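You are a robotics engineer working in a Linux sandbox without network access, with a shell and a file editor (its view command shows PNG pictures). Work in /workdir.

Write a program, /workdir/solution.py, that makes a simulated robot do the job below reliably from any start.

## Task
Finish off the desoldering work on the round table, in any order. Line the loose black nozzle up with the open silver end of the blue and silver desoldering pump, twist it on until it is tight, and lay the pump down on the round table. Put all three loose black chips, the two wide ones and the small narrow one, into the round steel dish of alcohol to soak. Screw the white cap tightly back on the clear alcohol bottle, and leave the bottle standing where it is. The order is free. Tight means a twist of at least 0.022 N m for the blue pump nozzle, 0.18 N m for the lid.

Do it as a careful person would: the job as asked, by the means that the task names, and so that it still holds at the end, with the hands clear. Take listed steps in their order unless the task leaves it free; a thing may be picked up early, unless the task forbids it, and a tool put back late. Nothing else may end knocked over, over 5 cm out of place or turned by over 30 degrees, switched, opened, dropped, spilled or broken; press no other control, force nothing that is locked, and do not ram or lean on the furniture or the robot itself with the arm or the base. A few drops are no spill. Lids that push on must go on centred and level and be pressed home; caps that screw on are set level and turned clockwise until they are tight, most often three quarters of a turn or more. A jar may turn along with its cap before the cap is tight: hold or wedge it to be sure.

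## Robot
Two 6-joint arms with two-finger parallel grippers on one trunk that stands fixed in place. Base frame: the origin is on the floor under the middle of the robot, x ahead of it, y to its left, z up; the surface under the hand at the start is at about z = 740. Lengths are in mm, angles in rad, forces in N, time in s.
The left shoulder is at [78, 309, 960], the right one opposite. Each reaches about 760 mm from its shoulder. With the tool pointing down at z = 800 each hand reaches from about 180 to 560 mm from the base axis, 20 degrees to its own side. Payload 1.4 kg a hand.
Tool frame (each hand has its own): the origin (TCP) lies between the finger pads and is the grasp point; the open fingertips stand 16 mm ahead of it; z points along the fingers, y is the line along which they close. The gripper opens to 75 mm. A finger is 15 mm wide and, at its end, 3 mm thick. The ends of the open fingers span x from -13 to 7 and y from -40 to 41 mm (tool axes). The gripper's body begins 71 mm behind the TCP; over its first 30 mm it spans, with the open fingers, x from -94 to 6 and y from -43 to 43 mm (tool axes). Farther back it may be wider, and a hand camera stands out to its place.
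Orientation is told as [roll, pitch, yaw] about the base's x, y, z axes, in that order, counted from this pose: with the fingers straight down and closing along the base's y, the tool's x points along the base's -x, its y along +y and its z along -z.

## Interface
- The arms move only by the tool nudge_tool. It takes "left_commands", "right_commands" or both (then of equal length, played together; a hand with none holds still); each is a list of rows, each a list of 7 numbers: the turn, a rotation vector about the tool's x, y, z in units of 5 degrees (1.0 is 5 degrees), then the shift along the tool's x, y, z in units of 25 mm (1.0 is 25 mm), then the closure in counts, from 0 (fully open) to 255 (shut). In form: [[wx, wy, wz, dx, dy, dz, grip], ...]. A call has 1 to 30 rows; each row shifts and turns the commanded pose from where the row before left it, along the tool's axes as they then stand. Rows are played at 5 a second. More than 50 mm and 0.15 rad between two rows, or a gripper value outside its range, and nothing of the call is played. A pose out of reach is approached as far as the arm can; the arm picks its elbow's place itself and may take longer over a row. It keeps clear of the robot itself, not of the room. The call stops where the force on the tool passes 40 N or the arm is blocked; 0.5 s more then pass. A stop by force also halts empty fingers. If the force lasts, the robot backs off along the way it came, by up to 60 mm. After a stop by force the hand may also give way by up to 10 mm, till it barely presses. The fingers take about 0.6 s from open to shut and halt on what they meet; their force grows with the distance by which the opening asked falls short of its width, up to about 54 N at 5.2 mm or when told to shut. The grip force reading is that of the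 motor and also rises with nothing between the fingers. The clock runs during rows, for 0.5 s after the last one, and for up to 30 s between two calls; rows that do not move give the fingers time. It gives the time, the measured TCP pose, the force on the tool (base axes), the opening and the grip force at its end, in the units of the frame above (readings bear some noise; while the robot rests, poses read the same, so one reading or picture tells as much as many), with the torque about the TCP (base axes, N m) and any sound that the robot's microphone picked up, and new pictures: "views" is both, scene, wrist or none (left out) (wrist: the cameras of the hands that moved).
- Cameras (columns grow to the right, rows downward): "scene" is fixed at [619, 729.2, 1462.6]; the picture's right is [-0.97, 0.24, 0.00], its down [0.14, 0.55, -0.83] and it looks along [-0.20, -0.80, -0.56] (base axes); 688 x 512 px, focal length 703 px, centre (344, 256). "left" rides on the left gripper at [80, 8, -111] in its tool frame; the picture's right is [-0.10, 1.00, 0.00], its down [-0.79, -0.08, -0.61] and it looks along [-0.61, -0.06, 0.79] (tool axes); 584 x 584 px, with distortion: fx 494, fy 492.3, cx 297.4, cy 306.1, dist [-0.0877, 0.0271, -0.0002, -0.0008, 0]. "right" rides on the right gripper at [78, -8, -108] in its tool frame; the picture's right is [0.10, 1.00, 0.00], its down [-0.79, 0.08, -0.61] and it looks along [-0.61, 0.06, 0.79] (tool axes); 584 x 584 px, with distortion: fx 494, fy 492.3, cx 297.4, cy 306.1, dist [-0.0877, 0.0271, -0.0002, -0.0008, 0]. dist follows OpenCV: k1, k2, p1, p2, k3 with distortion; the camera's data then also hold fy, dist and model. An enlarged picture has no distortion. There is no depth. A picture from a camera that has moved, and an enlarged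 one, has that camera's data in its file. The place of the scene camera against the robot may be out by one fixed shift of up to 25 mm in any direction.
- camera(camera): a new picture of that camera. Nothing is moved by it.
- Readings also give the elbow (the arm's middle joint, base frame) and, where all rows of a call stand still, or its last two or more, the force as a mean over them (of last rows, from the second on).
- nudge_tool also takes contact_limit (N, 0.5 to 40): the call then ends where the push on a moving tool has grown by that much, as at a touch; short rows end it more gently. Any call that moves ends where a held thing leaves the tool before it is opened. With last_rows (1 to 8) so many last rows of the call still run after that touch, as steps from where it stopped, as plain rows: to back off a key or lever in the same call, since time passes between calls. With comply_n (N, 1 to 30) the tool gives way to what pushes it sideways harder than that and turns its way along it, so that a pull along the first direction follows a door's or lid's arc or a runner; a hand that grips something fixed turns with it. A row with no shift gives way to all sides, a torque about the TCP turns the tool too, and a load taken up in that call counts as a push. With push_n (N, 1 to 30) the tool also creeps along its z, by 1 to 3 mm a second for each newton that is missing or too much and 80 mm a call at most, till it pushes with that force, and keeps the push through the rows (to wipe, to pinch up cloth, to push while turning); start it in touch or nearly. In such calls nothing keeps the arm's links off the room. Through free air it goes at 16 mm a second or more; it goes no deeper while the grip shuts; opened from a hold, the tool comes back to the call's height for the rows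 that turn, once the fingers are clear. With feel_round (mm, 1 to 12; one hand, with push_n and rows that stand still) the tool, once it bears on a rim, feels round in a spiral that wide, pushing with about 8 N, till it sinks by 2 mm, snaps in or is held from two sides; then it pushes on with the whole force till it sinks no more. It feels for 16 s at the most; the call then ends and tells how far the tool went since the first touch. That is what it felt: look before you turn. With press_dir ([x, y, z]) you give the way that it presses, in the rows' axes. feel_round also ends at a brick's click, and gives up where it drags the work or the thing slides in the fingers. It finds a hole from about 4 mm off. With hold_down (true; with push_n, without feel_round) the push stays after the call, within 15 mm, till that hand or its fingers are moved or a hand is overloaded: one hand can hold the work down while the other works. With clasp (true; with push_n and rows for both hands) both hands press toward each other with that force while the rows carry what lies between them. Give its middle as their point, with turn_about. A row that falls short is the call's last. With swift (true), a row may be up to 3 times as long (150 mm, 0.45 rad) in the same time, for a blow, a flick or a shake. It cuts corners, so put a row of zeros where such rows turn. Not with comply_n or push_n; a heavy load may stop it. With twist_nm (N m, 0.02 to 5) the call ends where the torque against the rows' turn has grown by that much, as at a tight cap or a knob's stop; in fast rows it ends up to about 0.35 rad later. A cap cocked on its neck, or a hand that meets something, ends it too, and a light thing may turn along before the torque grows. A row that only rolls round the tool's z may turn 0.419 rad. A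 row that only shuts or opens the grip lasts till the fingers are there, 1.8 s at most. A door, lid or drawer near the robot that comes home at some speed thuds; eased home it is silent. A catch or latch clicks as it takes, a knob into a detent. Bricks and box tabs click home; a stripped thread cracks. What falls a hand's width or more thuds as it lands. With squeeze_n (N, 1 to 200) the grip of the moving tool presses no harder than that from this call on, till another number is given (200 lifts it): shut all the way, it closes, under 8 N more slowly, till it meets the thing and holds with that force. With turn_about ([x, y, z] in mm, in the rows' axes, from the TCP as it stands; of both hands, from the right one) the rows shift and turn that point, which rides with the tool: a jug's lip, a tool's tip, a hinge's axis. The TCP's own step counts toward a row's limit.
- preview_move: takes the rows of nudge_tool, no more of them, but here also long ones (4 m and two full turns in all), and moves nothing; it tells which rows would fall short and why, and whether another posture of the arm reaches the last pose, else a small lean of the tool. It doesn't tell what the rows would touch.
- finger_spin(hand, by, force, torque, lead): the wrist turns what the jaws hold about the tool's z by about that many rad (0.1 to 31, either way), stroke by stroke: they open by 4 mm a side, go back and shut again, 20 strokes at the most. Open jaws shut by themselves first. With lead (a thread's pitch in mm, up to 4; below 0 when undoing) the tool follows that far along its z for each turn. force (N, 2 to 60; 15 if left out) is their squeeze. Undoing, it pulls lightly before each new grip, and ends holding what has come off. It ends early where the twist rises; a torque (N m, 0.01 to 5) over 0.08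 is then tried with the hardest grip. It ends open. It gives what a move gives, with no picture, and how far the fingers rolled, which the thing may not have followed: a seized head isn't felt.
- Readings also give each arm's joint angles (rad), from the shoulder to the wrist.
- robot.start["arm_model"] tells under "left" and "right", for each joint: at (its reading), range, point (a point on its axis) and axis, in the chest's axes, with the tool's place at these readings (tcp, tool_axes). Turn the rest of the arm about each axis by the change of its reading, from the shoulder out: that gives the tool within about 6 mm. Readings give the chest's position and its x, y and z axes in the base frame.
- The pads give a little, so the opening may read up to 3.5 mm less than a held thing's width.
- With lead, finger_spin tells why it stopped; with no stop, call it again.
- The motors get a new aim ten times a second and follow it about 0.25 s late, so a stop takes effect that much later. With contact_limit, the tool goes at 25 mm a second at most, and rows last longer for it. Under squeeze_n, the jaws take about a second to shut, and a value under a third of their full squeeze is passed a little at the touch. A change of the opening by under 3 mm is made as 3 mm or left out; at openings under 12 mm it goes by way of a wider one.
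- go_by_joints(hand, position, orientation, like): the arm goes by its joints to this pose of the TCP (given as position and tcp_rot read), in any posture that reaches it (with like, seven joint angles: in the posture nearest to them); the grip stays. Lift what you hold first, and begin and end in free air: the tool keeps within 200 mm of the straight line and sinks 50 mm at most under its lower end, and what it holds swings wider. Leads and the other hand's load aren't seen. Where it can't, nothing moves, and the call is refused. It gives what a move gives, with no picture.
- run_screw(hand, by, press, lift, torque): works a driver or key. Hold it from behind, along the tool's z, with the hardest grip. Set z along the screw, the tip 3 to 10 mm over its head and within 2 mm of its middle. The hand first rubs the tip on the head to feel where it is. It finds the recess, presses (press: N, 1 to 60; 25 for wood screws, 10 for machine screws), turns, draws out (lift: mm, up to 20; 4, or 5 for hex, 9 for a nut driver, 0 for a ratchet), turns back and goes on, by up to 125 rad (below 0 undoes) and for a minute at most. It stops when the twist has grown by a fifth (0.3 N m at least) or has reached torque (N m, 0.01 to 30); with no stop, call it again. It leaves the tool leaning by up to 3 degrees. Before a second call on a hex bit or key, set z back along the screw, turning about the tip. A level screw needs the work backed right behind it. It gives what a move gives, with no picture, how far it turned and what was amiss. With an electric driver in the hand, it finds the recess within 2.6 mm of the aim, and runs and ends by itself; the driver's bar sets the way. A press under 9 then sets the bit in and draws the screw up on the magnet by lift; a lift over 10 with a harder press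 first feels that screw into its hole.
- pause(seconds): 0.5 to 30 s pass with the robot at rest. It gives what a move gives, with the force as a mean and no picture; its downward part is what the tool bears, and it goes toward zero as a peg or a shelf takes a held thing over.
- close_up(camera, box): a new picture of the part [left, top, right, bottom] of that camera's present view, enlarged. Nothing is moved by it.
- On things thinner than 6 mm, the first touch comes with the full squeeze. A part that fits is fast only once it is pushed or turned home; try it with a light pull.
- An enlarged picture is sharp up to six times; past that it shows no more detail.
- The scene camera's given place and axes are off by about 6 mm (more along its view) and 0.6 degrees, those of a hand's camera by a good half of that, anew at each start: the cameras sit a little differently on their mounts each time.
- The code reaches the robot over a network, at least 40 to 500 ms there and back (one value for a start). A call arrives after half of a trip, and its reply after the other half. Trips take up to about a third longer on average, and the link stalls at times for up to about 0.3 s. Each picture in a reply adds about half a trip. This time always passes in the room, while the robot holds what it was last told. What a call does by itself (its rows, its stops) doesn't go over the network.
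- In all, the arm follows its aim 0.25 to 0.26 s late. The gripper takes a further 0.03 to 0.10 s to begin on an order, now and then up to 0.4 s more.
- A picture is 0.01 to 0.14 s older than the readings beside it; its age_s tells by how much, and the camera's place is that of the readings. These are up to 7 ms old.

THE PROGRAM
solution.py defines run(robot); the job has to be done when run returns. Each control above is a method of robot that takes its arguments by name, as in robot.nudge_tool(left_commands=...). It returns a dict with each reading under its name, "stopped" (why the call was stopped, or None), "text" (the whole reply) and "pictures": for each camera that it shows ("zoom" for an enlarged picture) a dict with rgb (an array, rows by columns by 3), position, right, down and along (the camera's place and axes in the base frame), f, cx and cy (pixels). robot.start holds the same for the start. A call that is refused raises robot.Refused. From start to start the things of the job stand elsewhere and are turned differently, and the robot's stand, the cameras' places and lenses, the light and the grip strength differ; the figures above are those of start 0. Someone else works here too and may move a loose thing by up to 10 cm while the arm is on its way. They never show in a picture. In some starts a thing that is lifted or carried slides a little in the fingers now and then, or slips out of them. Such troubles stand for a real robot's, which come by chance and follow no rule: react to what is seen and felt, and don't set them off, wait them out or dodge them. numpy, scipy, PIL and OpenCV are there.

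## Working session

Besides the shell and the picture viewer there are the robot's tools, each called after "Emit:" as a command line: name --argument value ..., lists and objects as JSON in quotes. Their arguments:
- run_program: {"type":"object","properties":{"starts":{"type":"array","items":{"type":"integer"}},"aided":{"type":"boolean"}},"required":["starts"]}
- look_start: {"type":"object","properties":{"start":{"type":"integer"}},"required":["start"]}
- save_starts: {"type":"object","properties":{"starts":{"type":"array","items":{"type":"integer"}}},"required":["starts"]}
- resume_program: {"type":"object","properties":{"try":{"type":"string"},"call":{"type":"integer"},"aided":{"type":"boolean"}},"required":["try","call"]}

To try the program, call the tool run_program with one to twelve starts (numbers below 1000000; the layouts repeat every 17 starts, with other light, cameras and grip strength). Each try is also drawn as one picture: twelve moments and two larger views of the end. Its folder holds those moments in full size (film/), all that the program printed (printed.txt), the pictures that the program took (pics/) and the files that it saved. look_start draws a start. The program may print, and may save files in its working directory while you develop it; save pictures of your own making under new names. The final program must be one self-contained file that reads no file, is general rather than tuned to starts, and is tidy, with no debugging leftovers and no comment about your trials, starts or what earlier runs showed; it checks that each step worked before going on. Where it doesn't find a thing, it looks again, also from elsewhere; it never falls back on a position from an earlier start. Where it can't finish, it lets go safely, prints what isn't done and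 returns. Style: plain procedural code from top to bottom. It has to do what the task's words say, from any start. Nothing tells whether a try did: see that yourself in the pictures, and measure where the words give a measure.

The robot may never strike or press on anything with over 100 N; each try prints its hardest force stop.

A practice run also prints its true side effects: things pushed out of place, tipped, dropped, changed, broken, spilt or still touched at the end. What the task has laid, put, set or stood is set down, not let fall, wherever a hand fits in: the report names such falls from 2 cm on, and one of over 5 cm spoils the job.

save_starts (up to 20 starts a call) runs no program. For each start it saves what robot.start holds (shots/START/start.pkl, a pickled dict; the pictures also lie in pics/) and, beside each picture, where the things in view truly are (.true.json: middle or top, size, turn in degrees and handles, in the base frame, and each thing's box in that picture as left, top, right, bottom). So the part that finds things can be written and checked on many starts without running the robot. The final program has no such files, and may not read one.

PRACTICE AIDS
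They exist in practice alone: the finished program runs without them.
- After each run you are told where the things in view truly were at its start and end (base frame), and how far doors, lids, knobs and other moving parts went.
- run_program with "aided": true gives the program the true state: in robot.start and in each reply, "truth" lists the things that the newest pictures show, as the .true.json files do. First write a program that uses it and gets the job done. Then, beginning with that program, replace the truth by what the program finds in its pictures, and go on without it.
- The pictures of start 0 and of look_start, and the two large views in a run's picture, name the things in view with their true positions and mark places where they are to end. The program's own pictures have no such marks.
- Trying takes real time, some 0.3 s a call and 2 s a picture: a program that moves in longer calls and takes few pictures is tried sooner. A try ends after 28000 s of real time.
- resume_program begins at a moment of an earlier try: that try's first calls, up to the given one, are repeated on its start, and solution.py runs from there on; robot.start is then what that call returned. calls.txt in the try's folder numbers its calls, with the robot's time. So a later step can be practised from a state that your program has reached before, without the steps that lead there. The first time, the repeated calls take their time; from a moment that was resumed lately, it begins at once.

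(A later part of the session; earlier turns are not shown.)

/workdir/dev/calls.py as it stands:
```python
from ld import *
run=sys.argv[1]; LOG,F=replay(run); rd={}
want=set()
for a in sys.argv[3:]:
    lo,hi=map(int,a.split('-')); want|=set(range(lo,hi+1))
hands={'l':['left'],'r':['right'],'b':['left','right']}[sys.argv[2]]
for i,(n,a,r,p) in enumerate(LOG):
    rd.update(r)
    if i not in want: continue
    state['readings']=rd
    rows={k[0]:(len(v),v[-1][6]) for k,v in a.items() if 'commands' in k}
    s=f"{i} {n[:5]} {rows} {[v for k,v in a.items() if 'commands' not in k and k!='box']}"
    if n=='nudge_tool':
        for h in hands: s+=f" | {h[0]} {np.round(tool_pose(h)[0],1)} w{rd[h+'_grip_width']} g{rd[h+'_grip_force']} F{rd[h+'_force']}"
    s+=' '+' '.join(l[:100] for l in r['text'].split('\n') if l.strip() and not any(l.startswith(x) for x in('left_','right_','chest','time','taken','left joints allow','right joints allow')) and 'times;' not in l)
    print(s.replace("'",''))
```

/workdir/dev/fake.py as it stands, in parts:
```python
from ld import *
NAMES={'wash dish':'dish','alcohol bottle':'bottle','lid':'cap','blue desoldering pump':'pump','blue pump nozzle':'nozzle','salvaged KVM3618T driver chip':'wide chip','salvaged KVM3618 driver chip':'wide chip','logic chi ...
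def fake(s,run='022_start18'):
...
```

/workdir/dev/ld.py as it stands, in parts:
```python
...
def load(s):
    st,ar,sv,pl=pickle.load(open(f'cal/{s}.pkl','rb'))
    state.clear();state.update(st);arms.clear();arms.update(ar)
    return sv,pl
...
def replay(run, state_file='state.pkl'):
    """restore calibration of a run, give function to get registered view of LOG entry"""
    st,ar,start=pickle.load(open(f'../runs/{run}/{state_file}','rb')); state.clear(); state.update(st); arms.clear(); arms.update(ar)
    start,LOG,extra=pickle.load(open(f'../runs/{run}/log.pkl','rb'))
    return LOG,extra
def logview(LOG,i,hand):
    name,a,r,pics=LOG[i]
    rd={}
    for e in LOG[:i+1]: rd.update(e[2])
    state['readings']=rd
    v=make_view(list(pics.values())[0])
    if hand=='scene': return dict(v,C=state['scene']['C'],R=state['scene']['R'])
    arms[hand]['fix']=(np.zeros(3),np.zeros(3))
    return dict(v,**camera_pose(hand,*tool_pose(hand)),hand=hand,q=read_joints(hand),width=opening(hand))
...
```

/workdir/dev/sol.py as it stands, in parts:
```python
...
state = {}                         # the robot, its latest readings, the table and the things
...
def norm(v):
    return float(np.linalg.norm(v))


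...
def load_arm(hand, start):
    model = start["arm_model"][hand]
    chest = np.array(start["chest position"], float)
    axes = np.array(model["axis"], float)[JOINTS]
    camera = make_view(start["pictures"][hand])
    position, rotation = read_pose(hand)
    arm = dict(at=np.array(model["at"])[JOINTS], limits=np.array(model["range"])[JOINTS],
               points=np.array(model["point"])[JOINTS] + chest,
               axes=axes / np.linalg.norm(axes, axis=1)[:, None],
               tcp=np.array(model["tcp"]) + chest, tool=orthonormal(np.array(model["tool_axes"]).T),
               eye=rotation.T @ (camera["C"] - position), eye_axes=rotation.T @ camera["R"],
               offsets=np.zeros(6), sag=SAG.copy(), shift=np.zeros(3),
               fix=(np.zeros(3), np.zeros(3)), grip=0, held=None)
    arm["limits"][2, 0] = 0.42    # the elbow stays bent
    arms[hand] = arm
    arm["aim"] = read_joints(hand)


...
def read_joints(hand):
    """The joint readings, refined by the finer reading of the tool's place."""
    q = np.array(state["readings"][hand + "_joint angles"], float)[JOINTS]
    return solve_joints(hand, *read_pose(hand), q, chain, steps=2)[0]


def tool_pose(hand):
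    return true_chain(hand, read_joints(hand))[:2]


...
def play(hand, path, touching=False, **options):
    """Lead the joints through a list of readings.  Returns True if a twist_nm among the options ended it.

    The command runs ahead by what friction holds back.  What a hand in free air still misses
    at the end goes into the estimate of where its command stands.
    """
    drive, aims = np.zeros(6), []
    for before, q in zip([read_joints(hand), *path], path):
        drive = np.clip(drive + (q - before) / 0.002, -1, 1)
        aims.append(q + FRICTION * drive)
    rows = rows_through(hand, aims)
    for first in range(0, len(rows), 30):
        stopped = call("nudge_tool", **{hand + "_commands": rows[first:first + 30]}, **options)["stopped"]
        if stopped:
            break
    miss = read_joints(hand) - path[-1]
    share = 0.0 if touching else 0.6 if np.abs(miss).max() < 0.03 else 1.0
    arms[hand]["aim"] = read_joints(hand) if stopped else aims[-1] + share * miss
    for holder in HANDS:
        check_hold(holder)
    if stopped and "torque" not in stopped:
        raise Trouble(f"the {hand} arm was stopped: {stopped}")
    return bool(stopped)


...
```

```bash
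cd /workdir/dev; cat > t47.py <<'E'
from ld import *
for run,lo in [('024_start21',495),('024_start30',374),('024_start25',294),('024_start20',417),('024_start27',386)]:
    LOG,F=replay(run); o=[]
    for i in range(lo,len(LOG)):
        T={t['name']:t for t in LOG[i][2].get('truth',[])}
        if 'blue pump nozzle' in T and 'blue desoldering pump' in T:
            n,p=T['blue pump nozzle'],T['blue desoldering pump']
            o.append((i,LOG[i][0][:3],n['yaw']-p['yaw'],round(norm(np.array(n['centre'])-p['centre']),1)))
    print(run,o)
E
python3 t47.py; python3 calls.py 024_start30 r 98-106; python3 calls.py 024_start20 r 158-166;  python3 calls.py 024_start21 b 363-368
```

```text
024_start21 [(495, 'nud', -129.0, 90.0), (496, 'nud', 85.0, 90.0), (497, 'nud', 85.0, 90.0), (498, 'nud', 85.0, 90.0), (499, 'cam', 85.0, 90.0), (500, 'clo', 85.0, 90.0), (501, 'nud', 85.0, 90.0), (502, 'nud', 85.0, 89.0), (503, 'nud', 85.0, 89.0), (504, 'nud', 85.0, 89.0), (505, 'nud', 89.0, 89.0), (506, 'nud', 89.0, 89.0), (507, 'nud', 89.0, 89.0), (508, 'nud', 89.0, 90.0), (509, 'nud', 88.0, 90.0), (510, 'nud', 172.0, 90.3), (511, 'nud', -6.0, 90.1), (512, 'nud', -6.0, 90.1), (513, 'cam', -6.0, 90.1), (514, 'nud', -12.0, 89.4), (515, 'nud', -12.0, 89.5), (516, 'nud', -4.0, 90.1), (517, 'nud', -101.0, 89.5), (518, 'nud', -101.0, 89.5), (519, 'nud', -101.0, 89.5), (520, 'nud', -101.0, 89.5), (521, 'nud', -101.0, 89.5), (522, 'nud', -101.0, 89.5)]
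024_start30 [(374, 'nud', 30.0, 90.0), (375, 'nud', -35.0, 89.0), (376, 'nud', -35.0, 90.0), (377, 'nud', -35.0, 90.0), (378, 'cam', -35.0, 90.0), (379, 'clo', -35.0, 90.0), (380, 'nud', -35.0, 90.0), (381, 'nud', -35.0, 90.0), (382, 'nud', -35.0, 90.0), (383, 'nud', -31.0, 90.0), (384, 'nud', -31.0, 90.0), (385, 'nud', -31.0, 90.0), (386, 'nud', -31.0, 90.0), (387, 'nud', -31.0, 90.0), (388, 'nud', 2.0, 89.9), (389, 'nud', 0.0, 90.2), (390, 'nud', 0.0, 90.2), (391, 'cam', 0.0, 90.2), (392, 'nud', 0.0, 89.4), (393, 'nud', 0.0, 88.8), (394, 'nud', 1.0, 90.2), (395, 'nud', 0.0, 90.2), (396, 'nud', 0.0, 90.2)]
024_start25 [(294, 'nud', 48.0, 89.1), (295, 'nud', 6.0, 90.1), (296, 'nud', 6.0, 90.1), (297, 'nud', 6.0, 90.1), (298, 'cam', 6.0, 90.1), (299, 'clo', 6.0, 90.1), (300, 'nud', 6.0, 90.1), (301, 'nud', 6.0, 90.1), (302, 'nud', 6.0, 90.1), (303, 'nud', 9.0, 90.1), (304, 'nud', 9.0, 90.1), (305, 'nud', 9.0, 90.1), (306, 'nud', 9.0, 89.1), (307, 'nud', 9.0, 89.1), (308, 'nud', 9.0, 90.1), (309, 'nud', 9.0, 89.1), (310, 'nud', 0.0, 90.0), (311, 'nud', 0.0, 89.2), (312, 'nud', 0.0, 89.8), (313, 'cam', 0.0, 89.8), (314, 'nud', 0.0, 89.8), (315, 'nud', 0.0, 89.8), (316, 'nud', 0.0, 89.8), (317, 'nud', 0.0, 89.8), (318, 'nud', 0.0, 89.8), (319, 'nud', 0.0, 89.8), (320, 'nud', 0.0, 89.8)]
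024_start20 [(417, 'nud', 64.0, 90.1), (418, 'nud', 9.0, 90.1), (419, 'nud', 9.0, 90.1), (420, 'nud', 9.0, 90.1), (421, 'cam', 9.0, 90.1), (422, 'clo', 9.0, 90.1), (423, 'nud', 9.0, 90.1), (424, 'nud', 9.0, 90.1), (425, 'nud', 9.0, 90.0), (426, 'nud', 9.0, 90.0), (427, 'nud', 9.0, 90.0), (428, 'nud', 9.0, 90.1), (429, 'nud', 12.0, 90.1), (430, 'nud', 12.0, 89.1), (431, 'nud', 12.0, 89.1), (432, 'nud', 12.0, 90.0), (433, 'nud', 12.0, 90.0), (434, 'nud', 2.0, 90.0), (435, 'nud', 1.0, 89.6), (436, 'nud', 0.0, 88.8), (437, 'cam', 0.0, 88.8), (438, 'nud', 0.0, 89.4), (439, 'nud', 1.0, 90.8), (440, 'nud', 1.0, 89.4), (441, 'nud', 0.0, 90.0), (442, 'nud', 0.0, 90.0), (443, 'nud', 0.0, 90.0)]
024_start27 [(386, 'nud', 28.0, 90.1), (387, 'nud', -56.0, 90.1), (388, 'nud', -56.0, 90.1), (389, 'nud', -56.0, 89.1), (390, 'cam', -56.0, 89.1), (391, 'clo', -56.0, 89.1), (392, 'nud', -56.0, 89.1), (393, 'nud', -56.0, 89.1), (394, 'nud', -56.0, 89.1), (395, 'nud', -56.0, 89.1), (396, 'nud', -55.0, 90.1), (397, 'nud', -55.0, 90.0), (398, 'nud', -55.0, 90.0), (399, 'nud', -55.0, 89.0), (400, 'nud', -55.0, 89.0), (401, 'nud', -55.0, 89.0), (402, 'nud', -55.0, 90.0), (403, 'nud', 1.0, 90.2), (404, 'nud', -3.0, 89.5), (405, 'nud', -1.0, 90.3), (406, 'cam', -1.0, 90.3), (407, 'nud', -1.0, 90.0), (408, 'nud', 0.0, 90.0), (409, 'nud', -1.0, 90.0), (410, 'nud', 0.0, 89.4), (411, 'nud', 0.0, 89.4), (412, 'nud', 0.0, 89.4)]
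98 nudge {r: (1, 68)} [200] | r [487.1 273.3 873.1] w54.5 g0.0 F[-4.2, -7.2, 1.2] 
99 nudge {r: (7, 68)} [] | r [490.2 271.7 872.5] w54.5 g0.1 F[-11.8, -11.1, 1.6] 
100 nudge {r: (1, 68)} [] | r [489.9 273.  874.5] w54.5 g0.0 F[-0.4, -0.6, -0.5] 
101 camer {} [right] 
102 close {} [right] 
103 nudge {r: (1, 68)} [] | r [492.7 273.4 878.9] w54.5 g0.0 F[-10.2, -9.3, 1.9] 
104 nudge {r: (1, 68)} [] | r [491.7 272.8 874.7] w54.5 g0.1 F[2.3, 3.4, 1.2] 
105 nudge {r: (1, 68)} [] | r [491.4 271.5 868.2] w54.5 g0.1 F[-7.3, -6.1, 0.8] 
106 nudge {r: (1, 68)} [] | r [492.1 273.  876.4] w54.5 g0.0 F[-12.1, -12.1, 1.9] 
158 nudge {r: (1, 68)} [200] | r [440.4 200.8 877.5] w54.5 g0.1 F[-3.0, -5.7, 1.6] 
159 nudge {r: (10, 68)} [] | r [445.8 199.9 876.7] w54.5 g0.1 F[-13.9, -9.0, 0.5] 
160 nudge {r: (1, 68)} [] | r [446.1 201.5 880.7] w54.5 g0.0 F[4.2, 3.3, 1.8] 
161 camer {} [right] 
162 close {} [right] 
163 nudge {r: (1, 68)} [] | r [446.9 198.1 870.8] w54.5 g0.0 F[-14.8, -9.5, 0.4] 
164 nudge {r: (1, 68)} [] | r [442.3 198.3 868.7] w54.5 g0.0 F[-9.8, -7.5, -2.2] 
165 nudge {r: (1, 68)} [] | r [449.7 200.7 880.1] w54.5 g0.2 F[10.6, 8.0, -0.7] 
166 nudge {r: (1, 68)} [] | r [444.7 200.  879.7] w54.5 g0.0 F[0.6, -0.2, 0.0] 
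363 nudge {r: (4, 255)} [] | l [ 353.9 -156.3  904. ] w17.9 g45.2 F[1.3, -1.9, -2.0] | r [ 544.6 -257.4  847.7] w19.8 g12.3 F[-11.7, -0.5, -3.3] 
364 nudge {r: (23, 255)} [] | l [ 353.9 -156.3  904. ] w17.9 g44.5 F[1.1, -2.1, -2.5] | r [ 547.1 -256.   841.8] w19.8 g12.7 F[-8.3, -0.7, -2.7] right hand out of reach, approached as far as the arm can: row 1 (row 1: joint 4 at its end (1 is at
365 nudge {r: (18, 255)} [] | l [ 353.8 -156.2  904.1] w17.9 g44.8 F[0.9, -1.4, -1.7] | r [ 387.2 -178.   989.9] w19.8 g12.8 F[6.3, 1.7, 1.9] right hand out of reach, approached as far as the arm can: row 15 (row 15: joint 4 at its end (1 is 
366 nudge {r: (3, 255)} [] | l [ 353.8 -156.1  904.1] w17.9 g44.6 F[-0.1, -1.6, -2.3] | r [ 409.  -171.2 1012.7] w19.8 g12.4 F[-9.7, -3.4, -5.1] right hand out of reach, approached as far as the arm can: row 3 (row 3: joint 4 at its end (1 is at
367 nudge {r: (18, 255)} [] | l [ 353.8 -156.1  904.1] w17.9 g44.5 F[0.6, -1.7, -3.5] | r [ 230.8 -400.7 1024.7] w19.8 g12.5 F[3.3, -1.2, 2.1] 
368 nudge {r: (2, 255)} [] | l [ 353.8 -156.   904.1] w17.9 g44.3 F[0.5, -2.3, -2.9] | r [ 233.7 -401.2 1013.3] w19.8 g12.9 F[0.4, -0.6, 2.0] 
```

```bash
cd /workdir/dev; cat > joints.py <<'E'
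from ld import *
run,hand=sys.argv[1:3]; LOG,F=replay(run); rd={}
lo,hi=map(int,sys.argv[3].split('-'))
np.set_printoptions(precision=3,suppress=True,linewidth=200)
for i,(n,a,r,p) in enumerate(LOG):
    rd.update(r); state['readings']=rd
    if lo<=i<=hi and n=='nudge_tool' and hand+'_commands' in a:
        rows=np.array(a[hand+'_commands'])
        print(i,len(rows),read_joints(hand),tool_pose(hand)[0].round(1),'row shift',(rows[:,3:6].sum(0)*25).round(1),'turn',(rows[:,:3].sum(0)*5).round(1),[l[50:] for l in r['text'].split('\n') if 'out of reach' in l])
st=pickle.load(open(f'../runs/{run}/log.pkl','rb'))[0]
print(np.array(st['arm_model'][hand]['range']).T)
E
python3 joints.py 024_start21 right 339-368 | tail -12; python3 joints.py 024_start30 right 98-107;  python3 joints.py 024_start20 right 158-167
```

```text
339 3 [0.568 0.35  2.051 0.609 1.721 1.087] [ 321.3 -120.9  820.3] row shift [ -8.6   2.4 -42.9] turn [ 0. -0.  0.] []
340 19 [0.087 0.986 0.931 0.965 1.541 0.008] [ 553.6 -254.9  831.2] row shift [-242.1  -83.5   41.3] turn [ -5.2  -1.1 -34.6] []
363 4 [0.085 1.2   0.46  1.369 1.544 0.01 ] [ 544.6 -257.4  847.7] row shift [ 44.6   0.4 -21.4] turn [ 0.3 17.4  0.7] []
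364 23 [0.086 1.21  0.463 1.351 1.543 0.017] [ 547.1 -256.   841.8] row shift [ 154.5   16.7 -223.1] turn [ 6.1 -6.3 63.3] ['arm can: row 1 (row 1: joint 4 at its end (1 is at the shoulder); short by 9.0 mm and 0.017 rad)']
365 18 [0.302 0.465 1.193 1.511 1.67  1.098] [ 387.2 -178.   989.9] row shift [ 176.4   10.8 -190.2] turn [ 8.5 -5.9 62.6] ['arm can: row 15 (row 15: joint 4 at its end (1 is at the shoulder); short by 13.0 mm and 0.052 rad)']
366 3 [0.301 0.471 1.081 1.506 1.668 1.096] [ 409.  -171.2 1012.7] row shift [-17.5  26.9 -24.3] turn [-5.6 -2.6  0.6] ['arm can: row 3 (row 3: joint 4 at its end (1 is at the shoulder); short by 10.0 mm and 0.017 rad)']
367 18 [-0.519 -0.087  1.718  1.471  1.563 -0.013] [ 230.8 -400.7 1024.7] row shift [ -13.2 -286.9  -10.6] turn [ -1.5   4.  -17. ] []
368 2 [-0.517 -0.081  1.759  1.426  1.559 -0.016] [ 233.7 -401.2 1013.3] row shift [-2.3  3.2 15.8] turn [-0.4  0.7 -0.4] []
[[-2.583 -1.536  0.     0.035 -1.536  0.035 -2.059]
 [ 3.019  2.059  0.     3.054  1.536  3.107  2.059]]
98 1 [ 0.989  1.168  0.955 -0.319  1.843  0.049] [487.1 273.3 873.1] row shift [0 0 0] turn [0 0 0] []
99 7 [ 0.788  1.298  0.683 -0.127  0.889 -0.242] [490.2 271.7 872.5] row shift [-1.8 -6.6 -4.2] turn [-44.1  -1.9 -12.7] []
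100 1 [ 0.789  1.3    0.676 -0.128  0.885 -0.247] [489.9 273.  874.5] row shift [-12.6   0.9  -0.9] turn [-0.  -0.9 -0.9] []
103 1 [ 0.787  1.303  0.658 -0.122  0.887 -0.247] [492.7 273.4 878.9] row shift [14.8 -3.   0.7] turn [0.4 1.1 1.2] []
104 1 [ 0.787  1.311  0.647 -0.105  0.886 -0.246] [491.7 272.8 874.7] row shift [7.  3.7 1.1] turn [-0.6  0.6  0.6] []
105 1 [ 0.786  1.315  0.662 -0.116  0.887 -0.246] [491.4 271.5 868.2] row shift [-4.3 -1.7 -0.7] turn [ 0.4 -0.5 -0.6] []
106 1 [ 0.787  1.311  0.642 -0.1    0.888 -0.246] [492.1 273.  876.4] row shift [-15.5  -1.2  -0.9] turn [ 0.1 -1.1 -0.9] []
107 1 [ 0.786  1.317  0.68  -0.134  0.888 -0.246] [490.7 270.7 862.1] row shift [17.2  1.9  0.7] turn [-0.3  0.9  0.8] []
[[-2.583 -1.536  0.     0.035 -1.536  0.035 -2.059]
 [ 3.019  2.059  0.     3.054  1.536  3.107  2.059]]
158 1 [ 0.975  0.818  1.493 -0.352  1.799  0.12 ] [440.4 200.8 877.5] row shift [0 0 0] turn [0 0 0] []
159 10 [ 0.706  1.136  0.795  0.394  0.528 -0.719] [445.8 199.9 876.7] row shift [-2.7 -7.7 -9. ] turn [-62.4  -2.3 -27.4] []
160 1 [ 0.708  1.14   0.772  0.411  0.528 -0.728] [446.1 201.5 880.7] row shift [0.8 2.4 2.4] turn [-0.4  0.1 -0. ] []
163 1 [ 0.701  1.164  0.758  0.429  0.516 -0.741] [446.9 198.1 870.8] row shift [ 7.2 -1.3 -1.5] turn [0.1 0.1 0.4] []
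164 1 [ 0.707  1.149  0.793  0.411  0.523 -0.727] [442.3 198.3 868.7] row shift [-15.6   0.3  -0.3] turn [ 0.6 -0.2 -1. ] []
165 1 [ 0.703  1.147  0.765  0.406  0.523 -0.733] [449.7 200.7 880.1] row shift [-0.4 -6.7 -4.5] turn [ 0.8 -0.2 -0.9] []
166 1 [ 0.707  1.148  0.754  0.442  0.523 -0.734] [444.7 200.  879.7] row shift [9.8 9.  6.7] turn [-1.1  0.7  2. ] []
167 1 [ 0.702  1.151  0.808  0.381  0.523 -0.724] [446.4 197.2 865.2] row shift [ 4.  -5.5 -3.7] turn [ 1.  -0.4 -0.6] []
[[-2.583 -1.536  0.     0.035 -1.536  0.035 -2.059]
 [ 3.019  2.059  0.     3.054  1.536  3.107  2.059]]
```

```bash
cd /workdir; wc -l dev/p/*.py; cat dev/build.sh
```

```text
   72 dev/p/a_head.py
  111 dev/p/b_kin.py
  103 dev/p/c_move.py
   87 dev/p/d_view.py
   99 dev/p/e_cloth.py
  152 dev/p/f_survey.py
  179 dev/p/g_find.py
   96 dev/p/h_fit.py
  108 dev/p/i_space.py
   79 dev/p/j_look.py
  104 dev/p/k_pick.py
   78 dev/p/l_screw.py
  136 dev/p/m_cap.py
  151 dev/p/n_nozzle.py
   87 dev/p/o_chips.py
   44 dev/p/p_run.py
   77 dev/p/y_log.py
 1763 total
#!/bin/bash
# build.sh experiment.py : parts + logging + experiment -> solution.py
cd /workdir/dev; cat p/[a-w]_*.py p/y_log.py "$@" > ../solution.py; cat p/[a-w]_*.py > sol.py
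```

```bash
cd /workdir/dev/p; cat a_head.py b_kin.py c_move.py
```

```text
"""Finish off the desoldering work: chips into the dish, nozzle on the pump, cap on the bottle.

The arms' readings are several degrees off, so every hand picture is matched against the
weave of the tablecloth as the scene camera sees it.  That gives the true pose of the hand.
All places below are in that table frame, in mm; angles are in rad.
"""
from itertools import product

import cv2
import numpy as np
from scipy.optimize import least_squares
from scipy.spatial import cKDTree
from scipy.spatial.transform import Rotation

HANDS = ("left", "right")
TABLE_Z = 740.0
TABLE_RADIUS = 283.0
CLEAR_Z = 945.0                    # height of the TCP at which the fingers pass over everything
TIP = 16.0                         # the fingertips stand this far ahead of the TCP
UP = np.array([0.0, 0.0, 1.0])
TOOL_DOWN = np.diag([-1.0, 1.0, -1.0])
JOINTS = [0, 1, 3, 4, 5, 6]        # the readings' third joint is fixed
SAG = np.radians([0.0, 0.05, 0.05, 0.7, 0.6, 0.3])    # usual give of each joint per N m

state = {}                         # the robot, its latest readings, the table and the things
arms = {}                          # for each hand: its model, calibration and last command


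class Trouble(Exception):
    """A step did not work out."""


# ---------------------------------------------------------------- geometry

def norm(v):
    return float(np.linalg.norm(v))


def unit(v):
    return np.asarray(v, float) / norm(v)


def turn(rotvec):
    return cv2.Rodrigues(np.asarray(rotvec, float))[0]


def rotvec_of(matrix):
    return Rotation.from_matrix(matrix).as_rotvec()


def orthonormal(matrix):
    u, _, vt = np.linalg.svd(matrix)
    return u @ vt


def attitude(yaw, lean=0.0):
    """Tool axes: turned by yaw, the fingers leaning away from the camera's side by lean."""
    return turn([0, 0, yaw]) @ turn([0, -lean, 0]) @ TOOL_DOWN


def heading(angle):
    return np.array([np.cos(angle), np.sin(angle), 0.0])


def wrap(angle):
    return (angle + np.pi) % (2 * np.pi) - np.pi


def at_height(point, height):
    return np.array([point[0], point[1], TABLE_Z + height])


# ---------------------------------------------------------------- arm model

def load_arm(hand, start):
    model = start["arm_model"][hand]
    chest = np.array(start["chest position"], float)
    axes = np.array(model["axis"], float)[JOINTS]
    camera = make_view(start["pictures"][hand])
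    position, rotation = read_pose(hand)
    arm = dict(at=np.array(model["at"])[JOINTS], limits=np.array(model["range"])[JOINTS],
               points=np.array(model["point"])[JOINTS] + chest,
               axes=axes / np.linalg.norm(axes, axis=1)[:, None],
               tcp=np.array(model["tcp"]) + chest, tool=orthonormal(np.array(model["tool_axes"]).T),
               eye=rotation.T @ (camera["C"] - position), eye_axes=rotation.T @ camera["R"],
               offsets=np.zeros(6), sag=SAG.copy(), shift=np.zeros(3),
               fix=(np.zeros(3), np.zeros(3)), grip=0, held=None)
    arm["limits"][2, 0] = 0.42    # the elbow stays bent
    arms[hand] = arm
    arm["aim"] = read_joints(hand)


def chain(hand, q):
    """The tool's place and axes, and each joint's point and axis, at the joint angles q."""
    arm = arms[hand]
    rotation, shift, points, axes = np.eye(3), np.zeros(3), [], []
    for point, axis, angle in zip(arm["points"], arm["axes"], q - arm["at"]):
        points.append(rotation @ point + shift)
        axes.append(rotation @ axis)
        step = turn(axis * angle)
        shift = shift + rotation @ (point - step @ point)
        rotation = rotation @ step
    return rotation @ arm["tcp"] + shift, rotation @ arm["tool"], np.array(points), np.array(axes)


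def gravity_torques(hand, q):
    position, rotation, points, axes = chain(hand, q)
    middles = np.array([(points[1] + points[2]) / 2, (points[2] + points[3]) / 2, points[4],
                        points[5], position + rotation @ [-44, 0, -90]])
    weights = np.array([1.5, 1.0, 0.45, 0.4, 0.7]) * 9.81e-3
    torques = np.zeros(6)
    for j in range(1, 6):
        lever = weights[j - 1:] @ (middles[j - 1:] - points[j])
        torques[j] = axes[j, 1] * lever[0] - axes[j, 0] * lever[1]
    return torques


def true_chain(hand, q):
    """As chain, but where the arm truly stands when its joints read q."""
    arm = arms[hand]
    position, rotation, points, axes = chain(hand, q + arm["offsets"] + arm["sag"] * gravity_torques(hand, q))
    shift = arm["shift"] + arm["fix"][0]
    return position + shift, turn(arm["fix"][1]) @ rotation, points + shift, axes


def solve_joints(hand, position, rotation, q, model=true_chain, steps=40):
    """Joint readings near q that bring the tool to a pose, and by how much (mm) they miss it."""
    low, high = arms[hand]["limits"].T
    for _ in range(steps):
        here, axes_here, points, axes = model(hand, q)
        error = np.r_[position - here, 200 * cv2.Rodrigues(rotation @ axes_here.T)[0].ravel()]
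        if norm(error) < 0.02:
            break
        jacobian = np.vstack([np.cross(axes, here - points).T, 200 * axes.T])
        step = np.linalg.solve(jacobian.T @ jacobian + 50 * np.eye(6), jacobian.T @ error)
        moved = np.clip(q + step * min(1.0, 0.4 / np.abs(step).max()), low, high)
        if np.abs(moved - q).max() < 1e-4:
            break
        q = moved
    return q, norm(error)


def bearing(hand, point):
    """The direction from an arm's base to a point."""
    base = arms[hand]["points"][0]
    return np.arctan2(point[1] - base[1], point[0] - base[0])


def posture(hand, position, rotation, margin=0.06):
    """Joint readings for a pose, well inside their ranges, or None."""
    side = 1.0 if hand == "right" else -1.0
    towards = bearing(hand, position)
    roll = wrap(towards - np.arctan2(-rotation[0, 1], rotation[1, 1]))
    seed = np.array([side * towards, 0.7, 1.3, 1.0, np.pi / 2, np.clip(side * roll, -2, 2)])
    q, miss = solve_joints(hand, position, rotation, seed)
    low, high = arms[hand]["limits"].T
    return q if miss < 0.3 and np.all(q > low + margin) and np.all(q < high - margin) else None


def read_pose(hand):
    readings = state["readings"]
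    rotation = Rotation.from_euler("xyz", readings[hand + "_tcp_rot"]).as_matrix() @ TOOL_DOWN
    return np.array(readings[hand + "_position"], float), rotation


def read_joints(hand):
    """The joint readings, refined by the finer reading of the tool's place."""
    q = np.array(state["readings"][hand + "_joint angles"], float)[JOINTS]
    return solve_joints(hand, *read_pose(hand), q, chain, steps=2)[0]


def tool_pose(hand):
    return true_chain(hand, read_joints(hand))[:2]


def other_than(hand):
    return HANDS[hand == "left"]


def opening(hand):
    return state["readings"][hand + "_grip_width"]


# ---------------------------------------------------------------- moving

FRICTION = np.array([4.0, 11.0, 5.0, 3.8, 3.8, 3.8]) * 1e-3    # how far a moving joint trails its command


def call(name, **arguments):
    reply = getattr(state["robot"], name)(**arguments)
    state["readings"].update({key: value for key, value in reply.items() if key != "pictures"})
    return reply


def rows_through(hand, aims):
    """Rows for nudge_tool that lead the command through a list of joint angles."""
    rows = []
    position, rotation = chain(hand, arms[hand]["aim"])[:2]
    for q in aims:
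        next_position, next_rotation = chain(hand, q)[:2]
        spin = rotvec_of(rotation.T @ next_rotation)
        parts = int(max(norm(spin) / 0.145, norm(next_position - position) / 48)) + 1
        for _ in range(parts):
            shift = rotation.T @ (next_position - position) / parts
            rows.append([*map(float, spin / parts / np.radians(5)), *map(float, shift / 25), arms[hand]["grip"]])
            rotation = rotation @ turn(spin / parts)
        position, rotation = next_position, next_rotation
    return rows


def play(hand, path, touching=False, **options):
    """Lead the joints through a list of readings.  Returns True if a twist_nm among the options ended it.

    The command runs ahead by what friction holds back.  What a hand in free air still misses
    at the end goes into the estimate of where its command stands.
    """
    drive, aims = np.zeros(6), []
    for before, q in zip([read_joints(hand), *path], path):
        drive = np.clip(drive + (q - before) / 0.002, -1, 1)
        aims.append(q + FRICTION * drive)
    rows = rows_through(hand, aims)
    for first in range(0, len(rows), 30):
        stopped = call("nudge_tool", **{hand + "_commands": rows[first:first + 30]}, **options)["stopped"]
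        if stopped:
            break
    miss = read_joints(hand) - path[-1]
    share = 0.0 if touching else 0.6 if np.abs(miss).max() < 0.03 else 1.0
    arms[hand]["aim"] = read_joints(hand) if stopped else aims[-1] + share * miss
    for holder in HANDS:
        check_hold(holder)
    if stopped and "torque" not in stopped:
        raise Trouble(f"the {hand} arm was stopped: {stopped}")
    return bool(stopped)


def check_hold(hand):
    thing = arms[hand]["held"]
    if thing and opening(hand) < thing["width"] - 4:
        arms[hand]["held"] = None
        raise Trouble(f"the {thing['kind']} slipped out of the {hand} hand")


def swing(hand, q, pace=1.0):
    """Go by the joints to the readings q, through free air."""
    begin = read_joints(hand)
    distance = norm(chain(hand, q)[0] - chain(hand, begin)[0])
    count = int(max(distance / 35, np.abs(q - begin).max() / 0.11) / pace) + 2
    shares = np.linspace(0, 1, count + 1)[1:]
    arms[hand]["fix"] = (np.zeros(3), np.zeros(3))
    play(hand, [begin + (q - begin) * (s + (1 - np.cos(np.pi * s)) / 2) / 2 for s in shares])


def line(hand, position, rotation=None, step=15.0, touching=False):
    """Move the tool straight to a pose, by rows of about step mm."""
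    q = read_joints(hand)
    begin, begin_rotation = true_chain(hand, q)[:2]
    spin = np.zeros(3) if rotation is None else rotvec_of(rotation @ begin_rotation.T)
    count = int(max(norm(position - begin) / step, norm(spin) / 0.1)) + 1
    path = []
    for share in np.linspace(0, 1, count + 1)[1:]:
        q = solve_joints(hand, begin + share * (position - begin), turn(share * spin) @ begin_rotation, q)[0]
        path.append(q)
    play(hand, path, touching)


def settle(hand, position, rotation, tolerance=1.2, tries=5):
    """Correct the tool in free air until it stands at a pose."""
    for _ in range(tries):
        here, axes = tool_pose(hand)
        if norm(position - here) < tolerance and norm(rotvec_of(rotation @ axes.T)) < 0.02:
            return
        line(hand, position, rotation, 8)
    check_arrival(hand, position, 8)


def check_arrival(hand, position, slack):
    if norm(tool_pose(hand)[0] - position) > slack:
        raise Trouble(f"the {hand} hand did not get where it was sent")


def set_grip(hand, width, squeeze=200):
    """Open or shut the fingers to a width in mm."""
    arms[hand]["grip"] = int(round(np.clip(255 * (1 - width / 75), 0, 255)))
    call("nudge_tool", **{hand + "_commands": [[0, 0, 0, 0, 0, 0, arms[hand]["grip"]]]}, squeeze_n=squeeze)
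```

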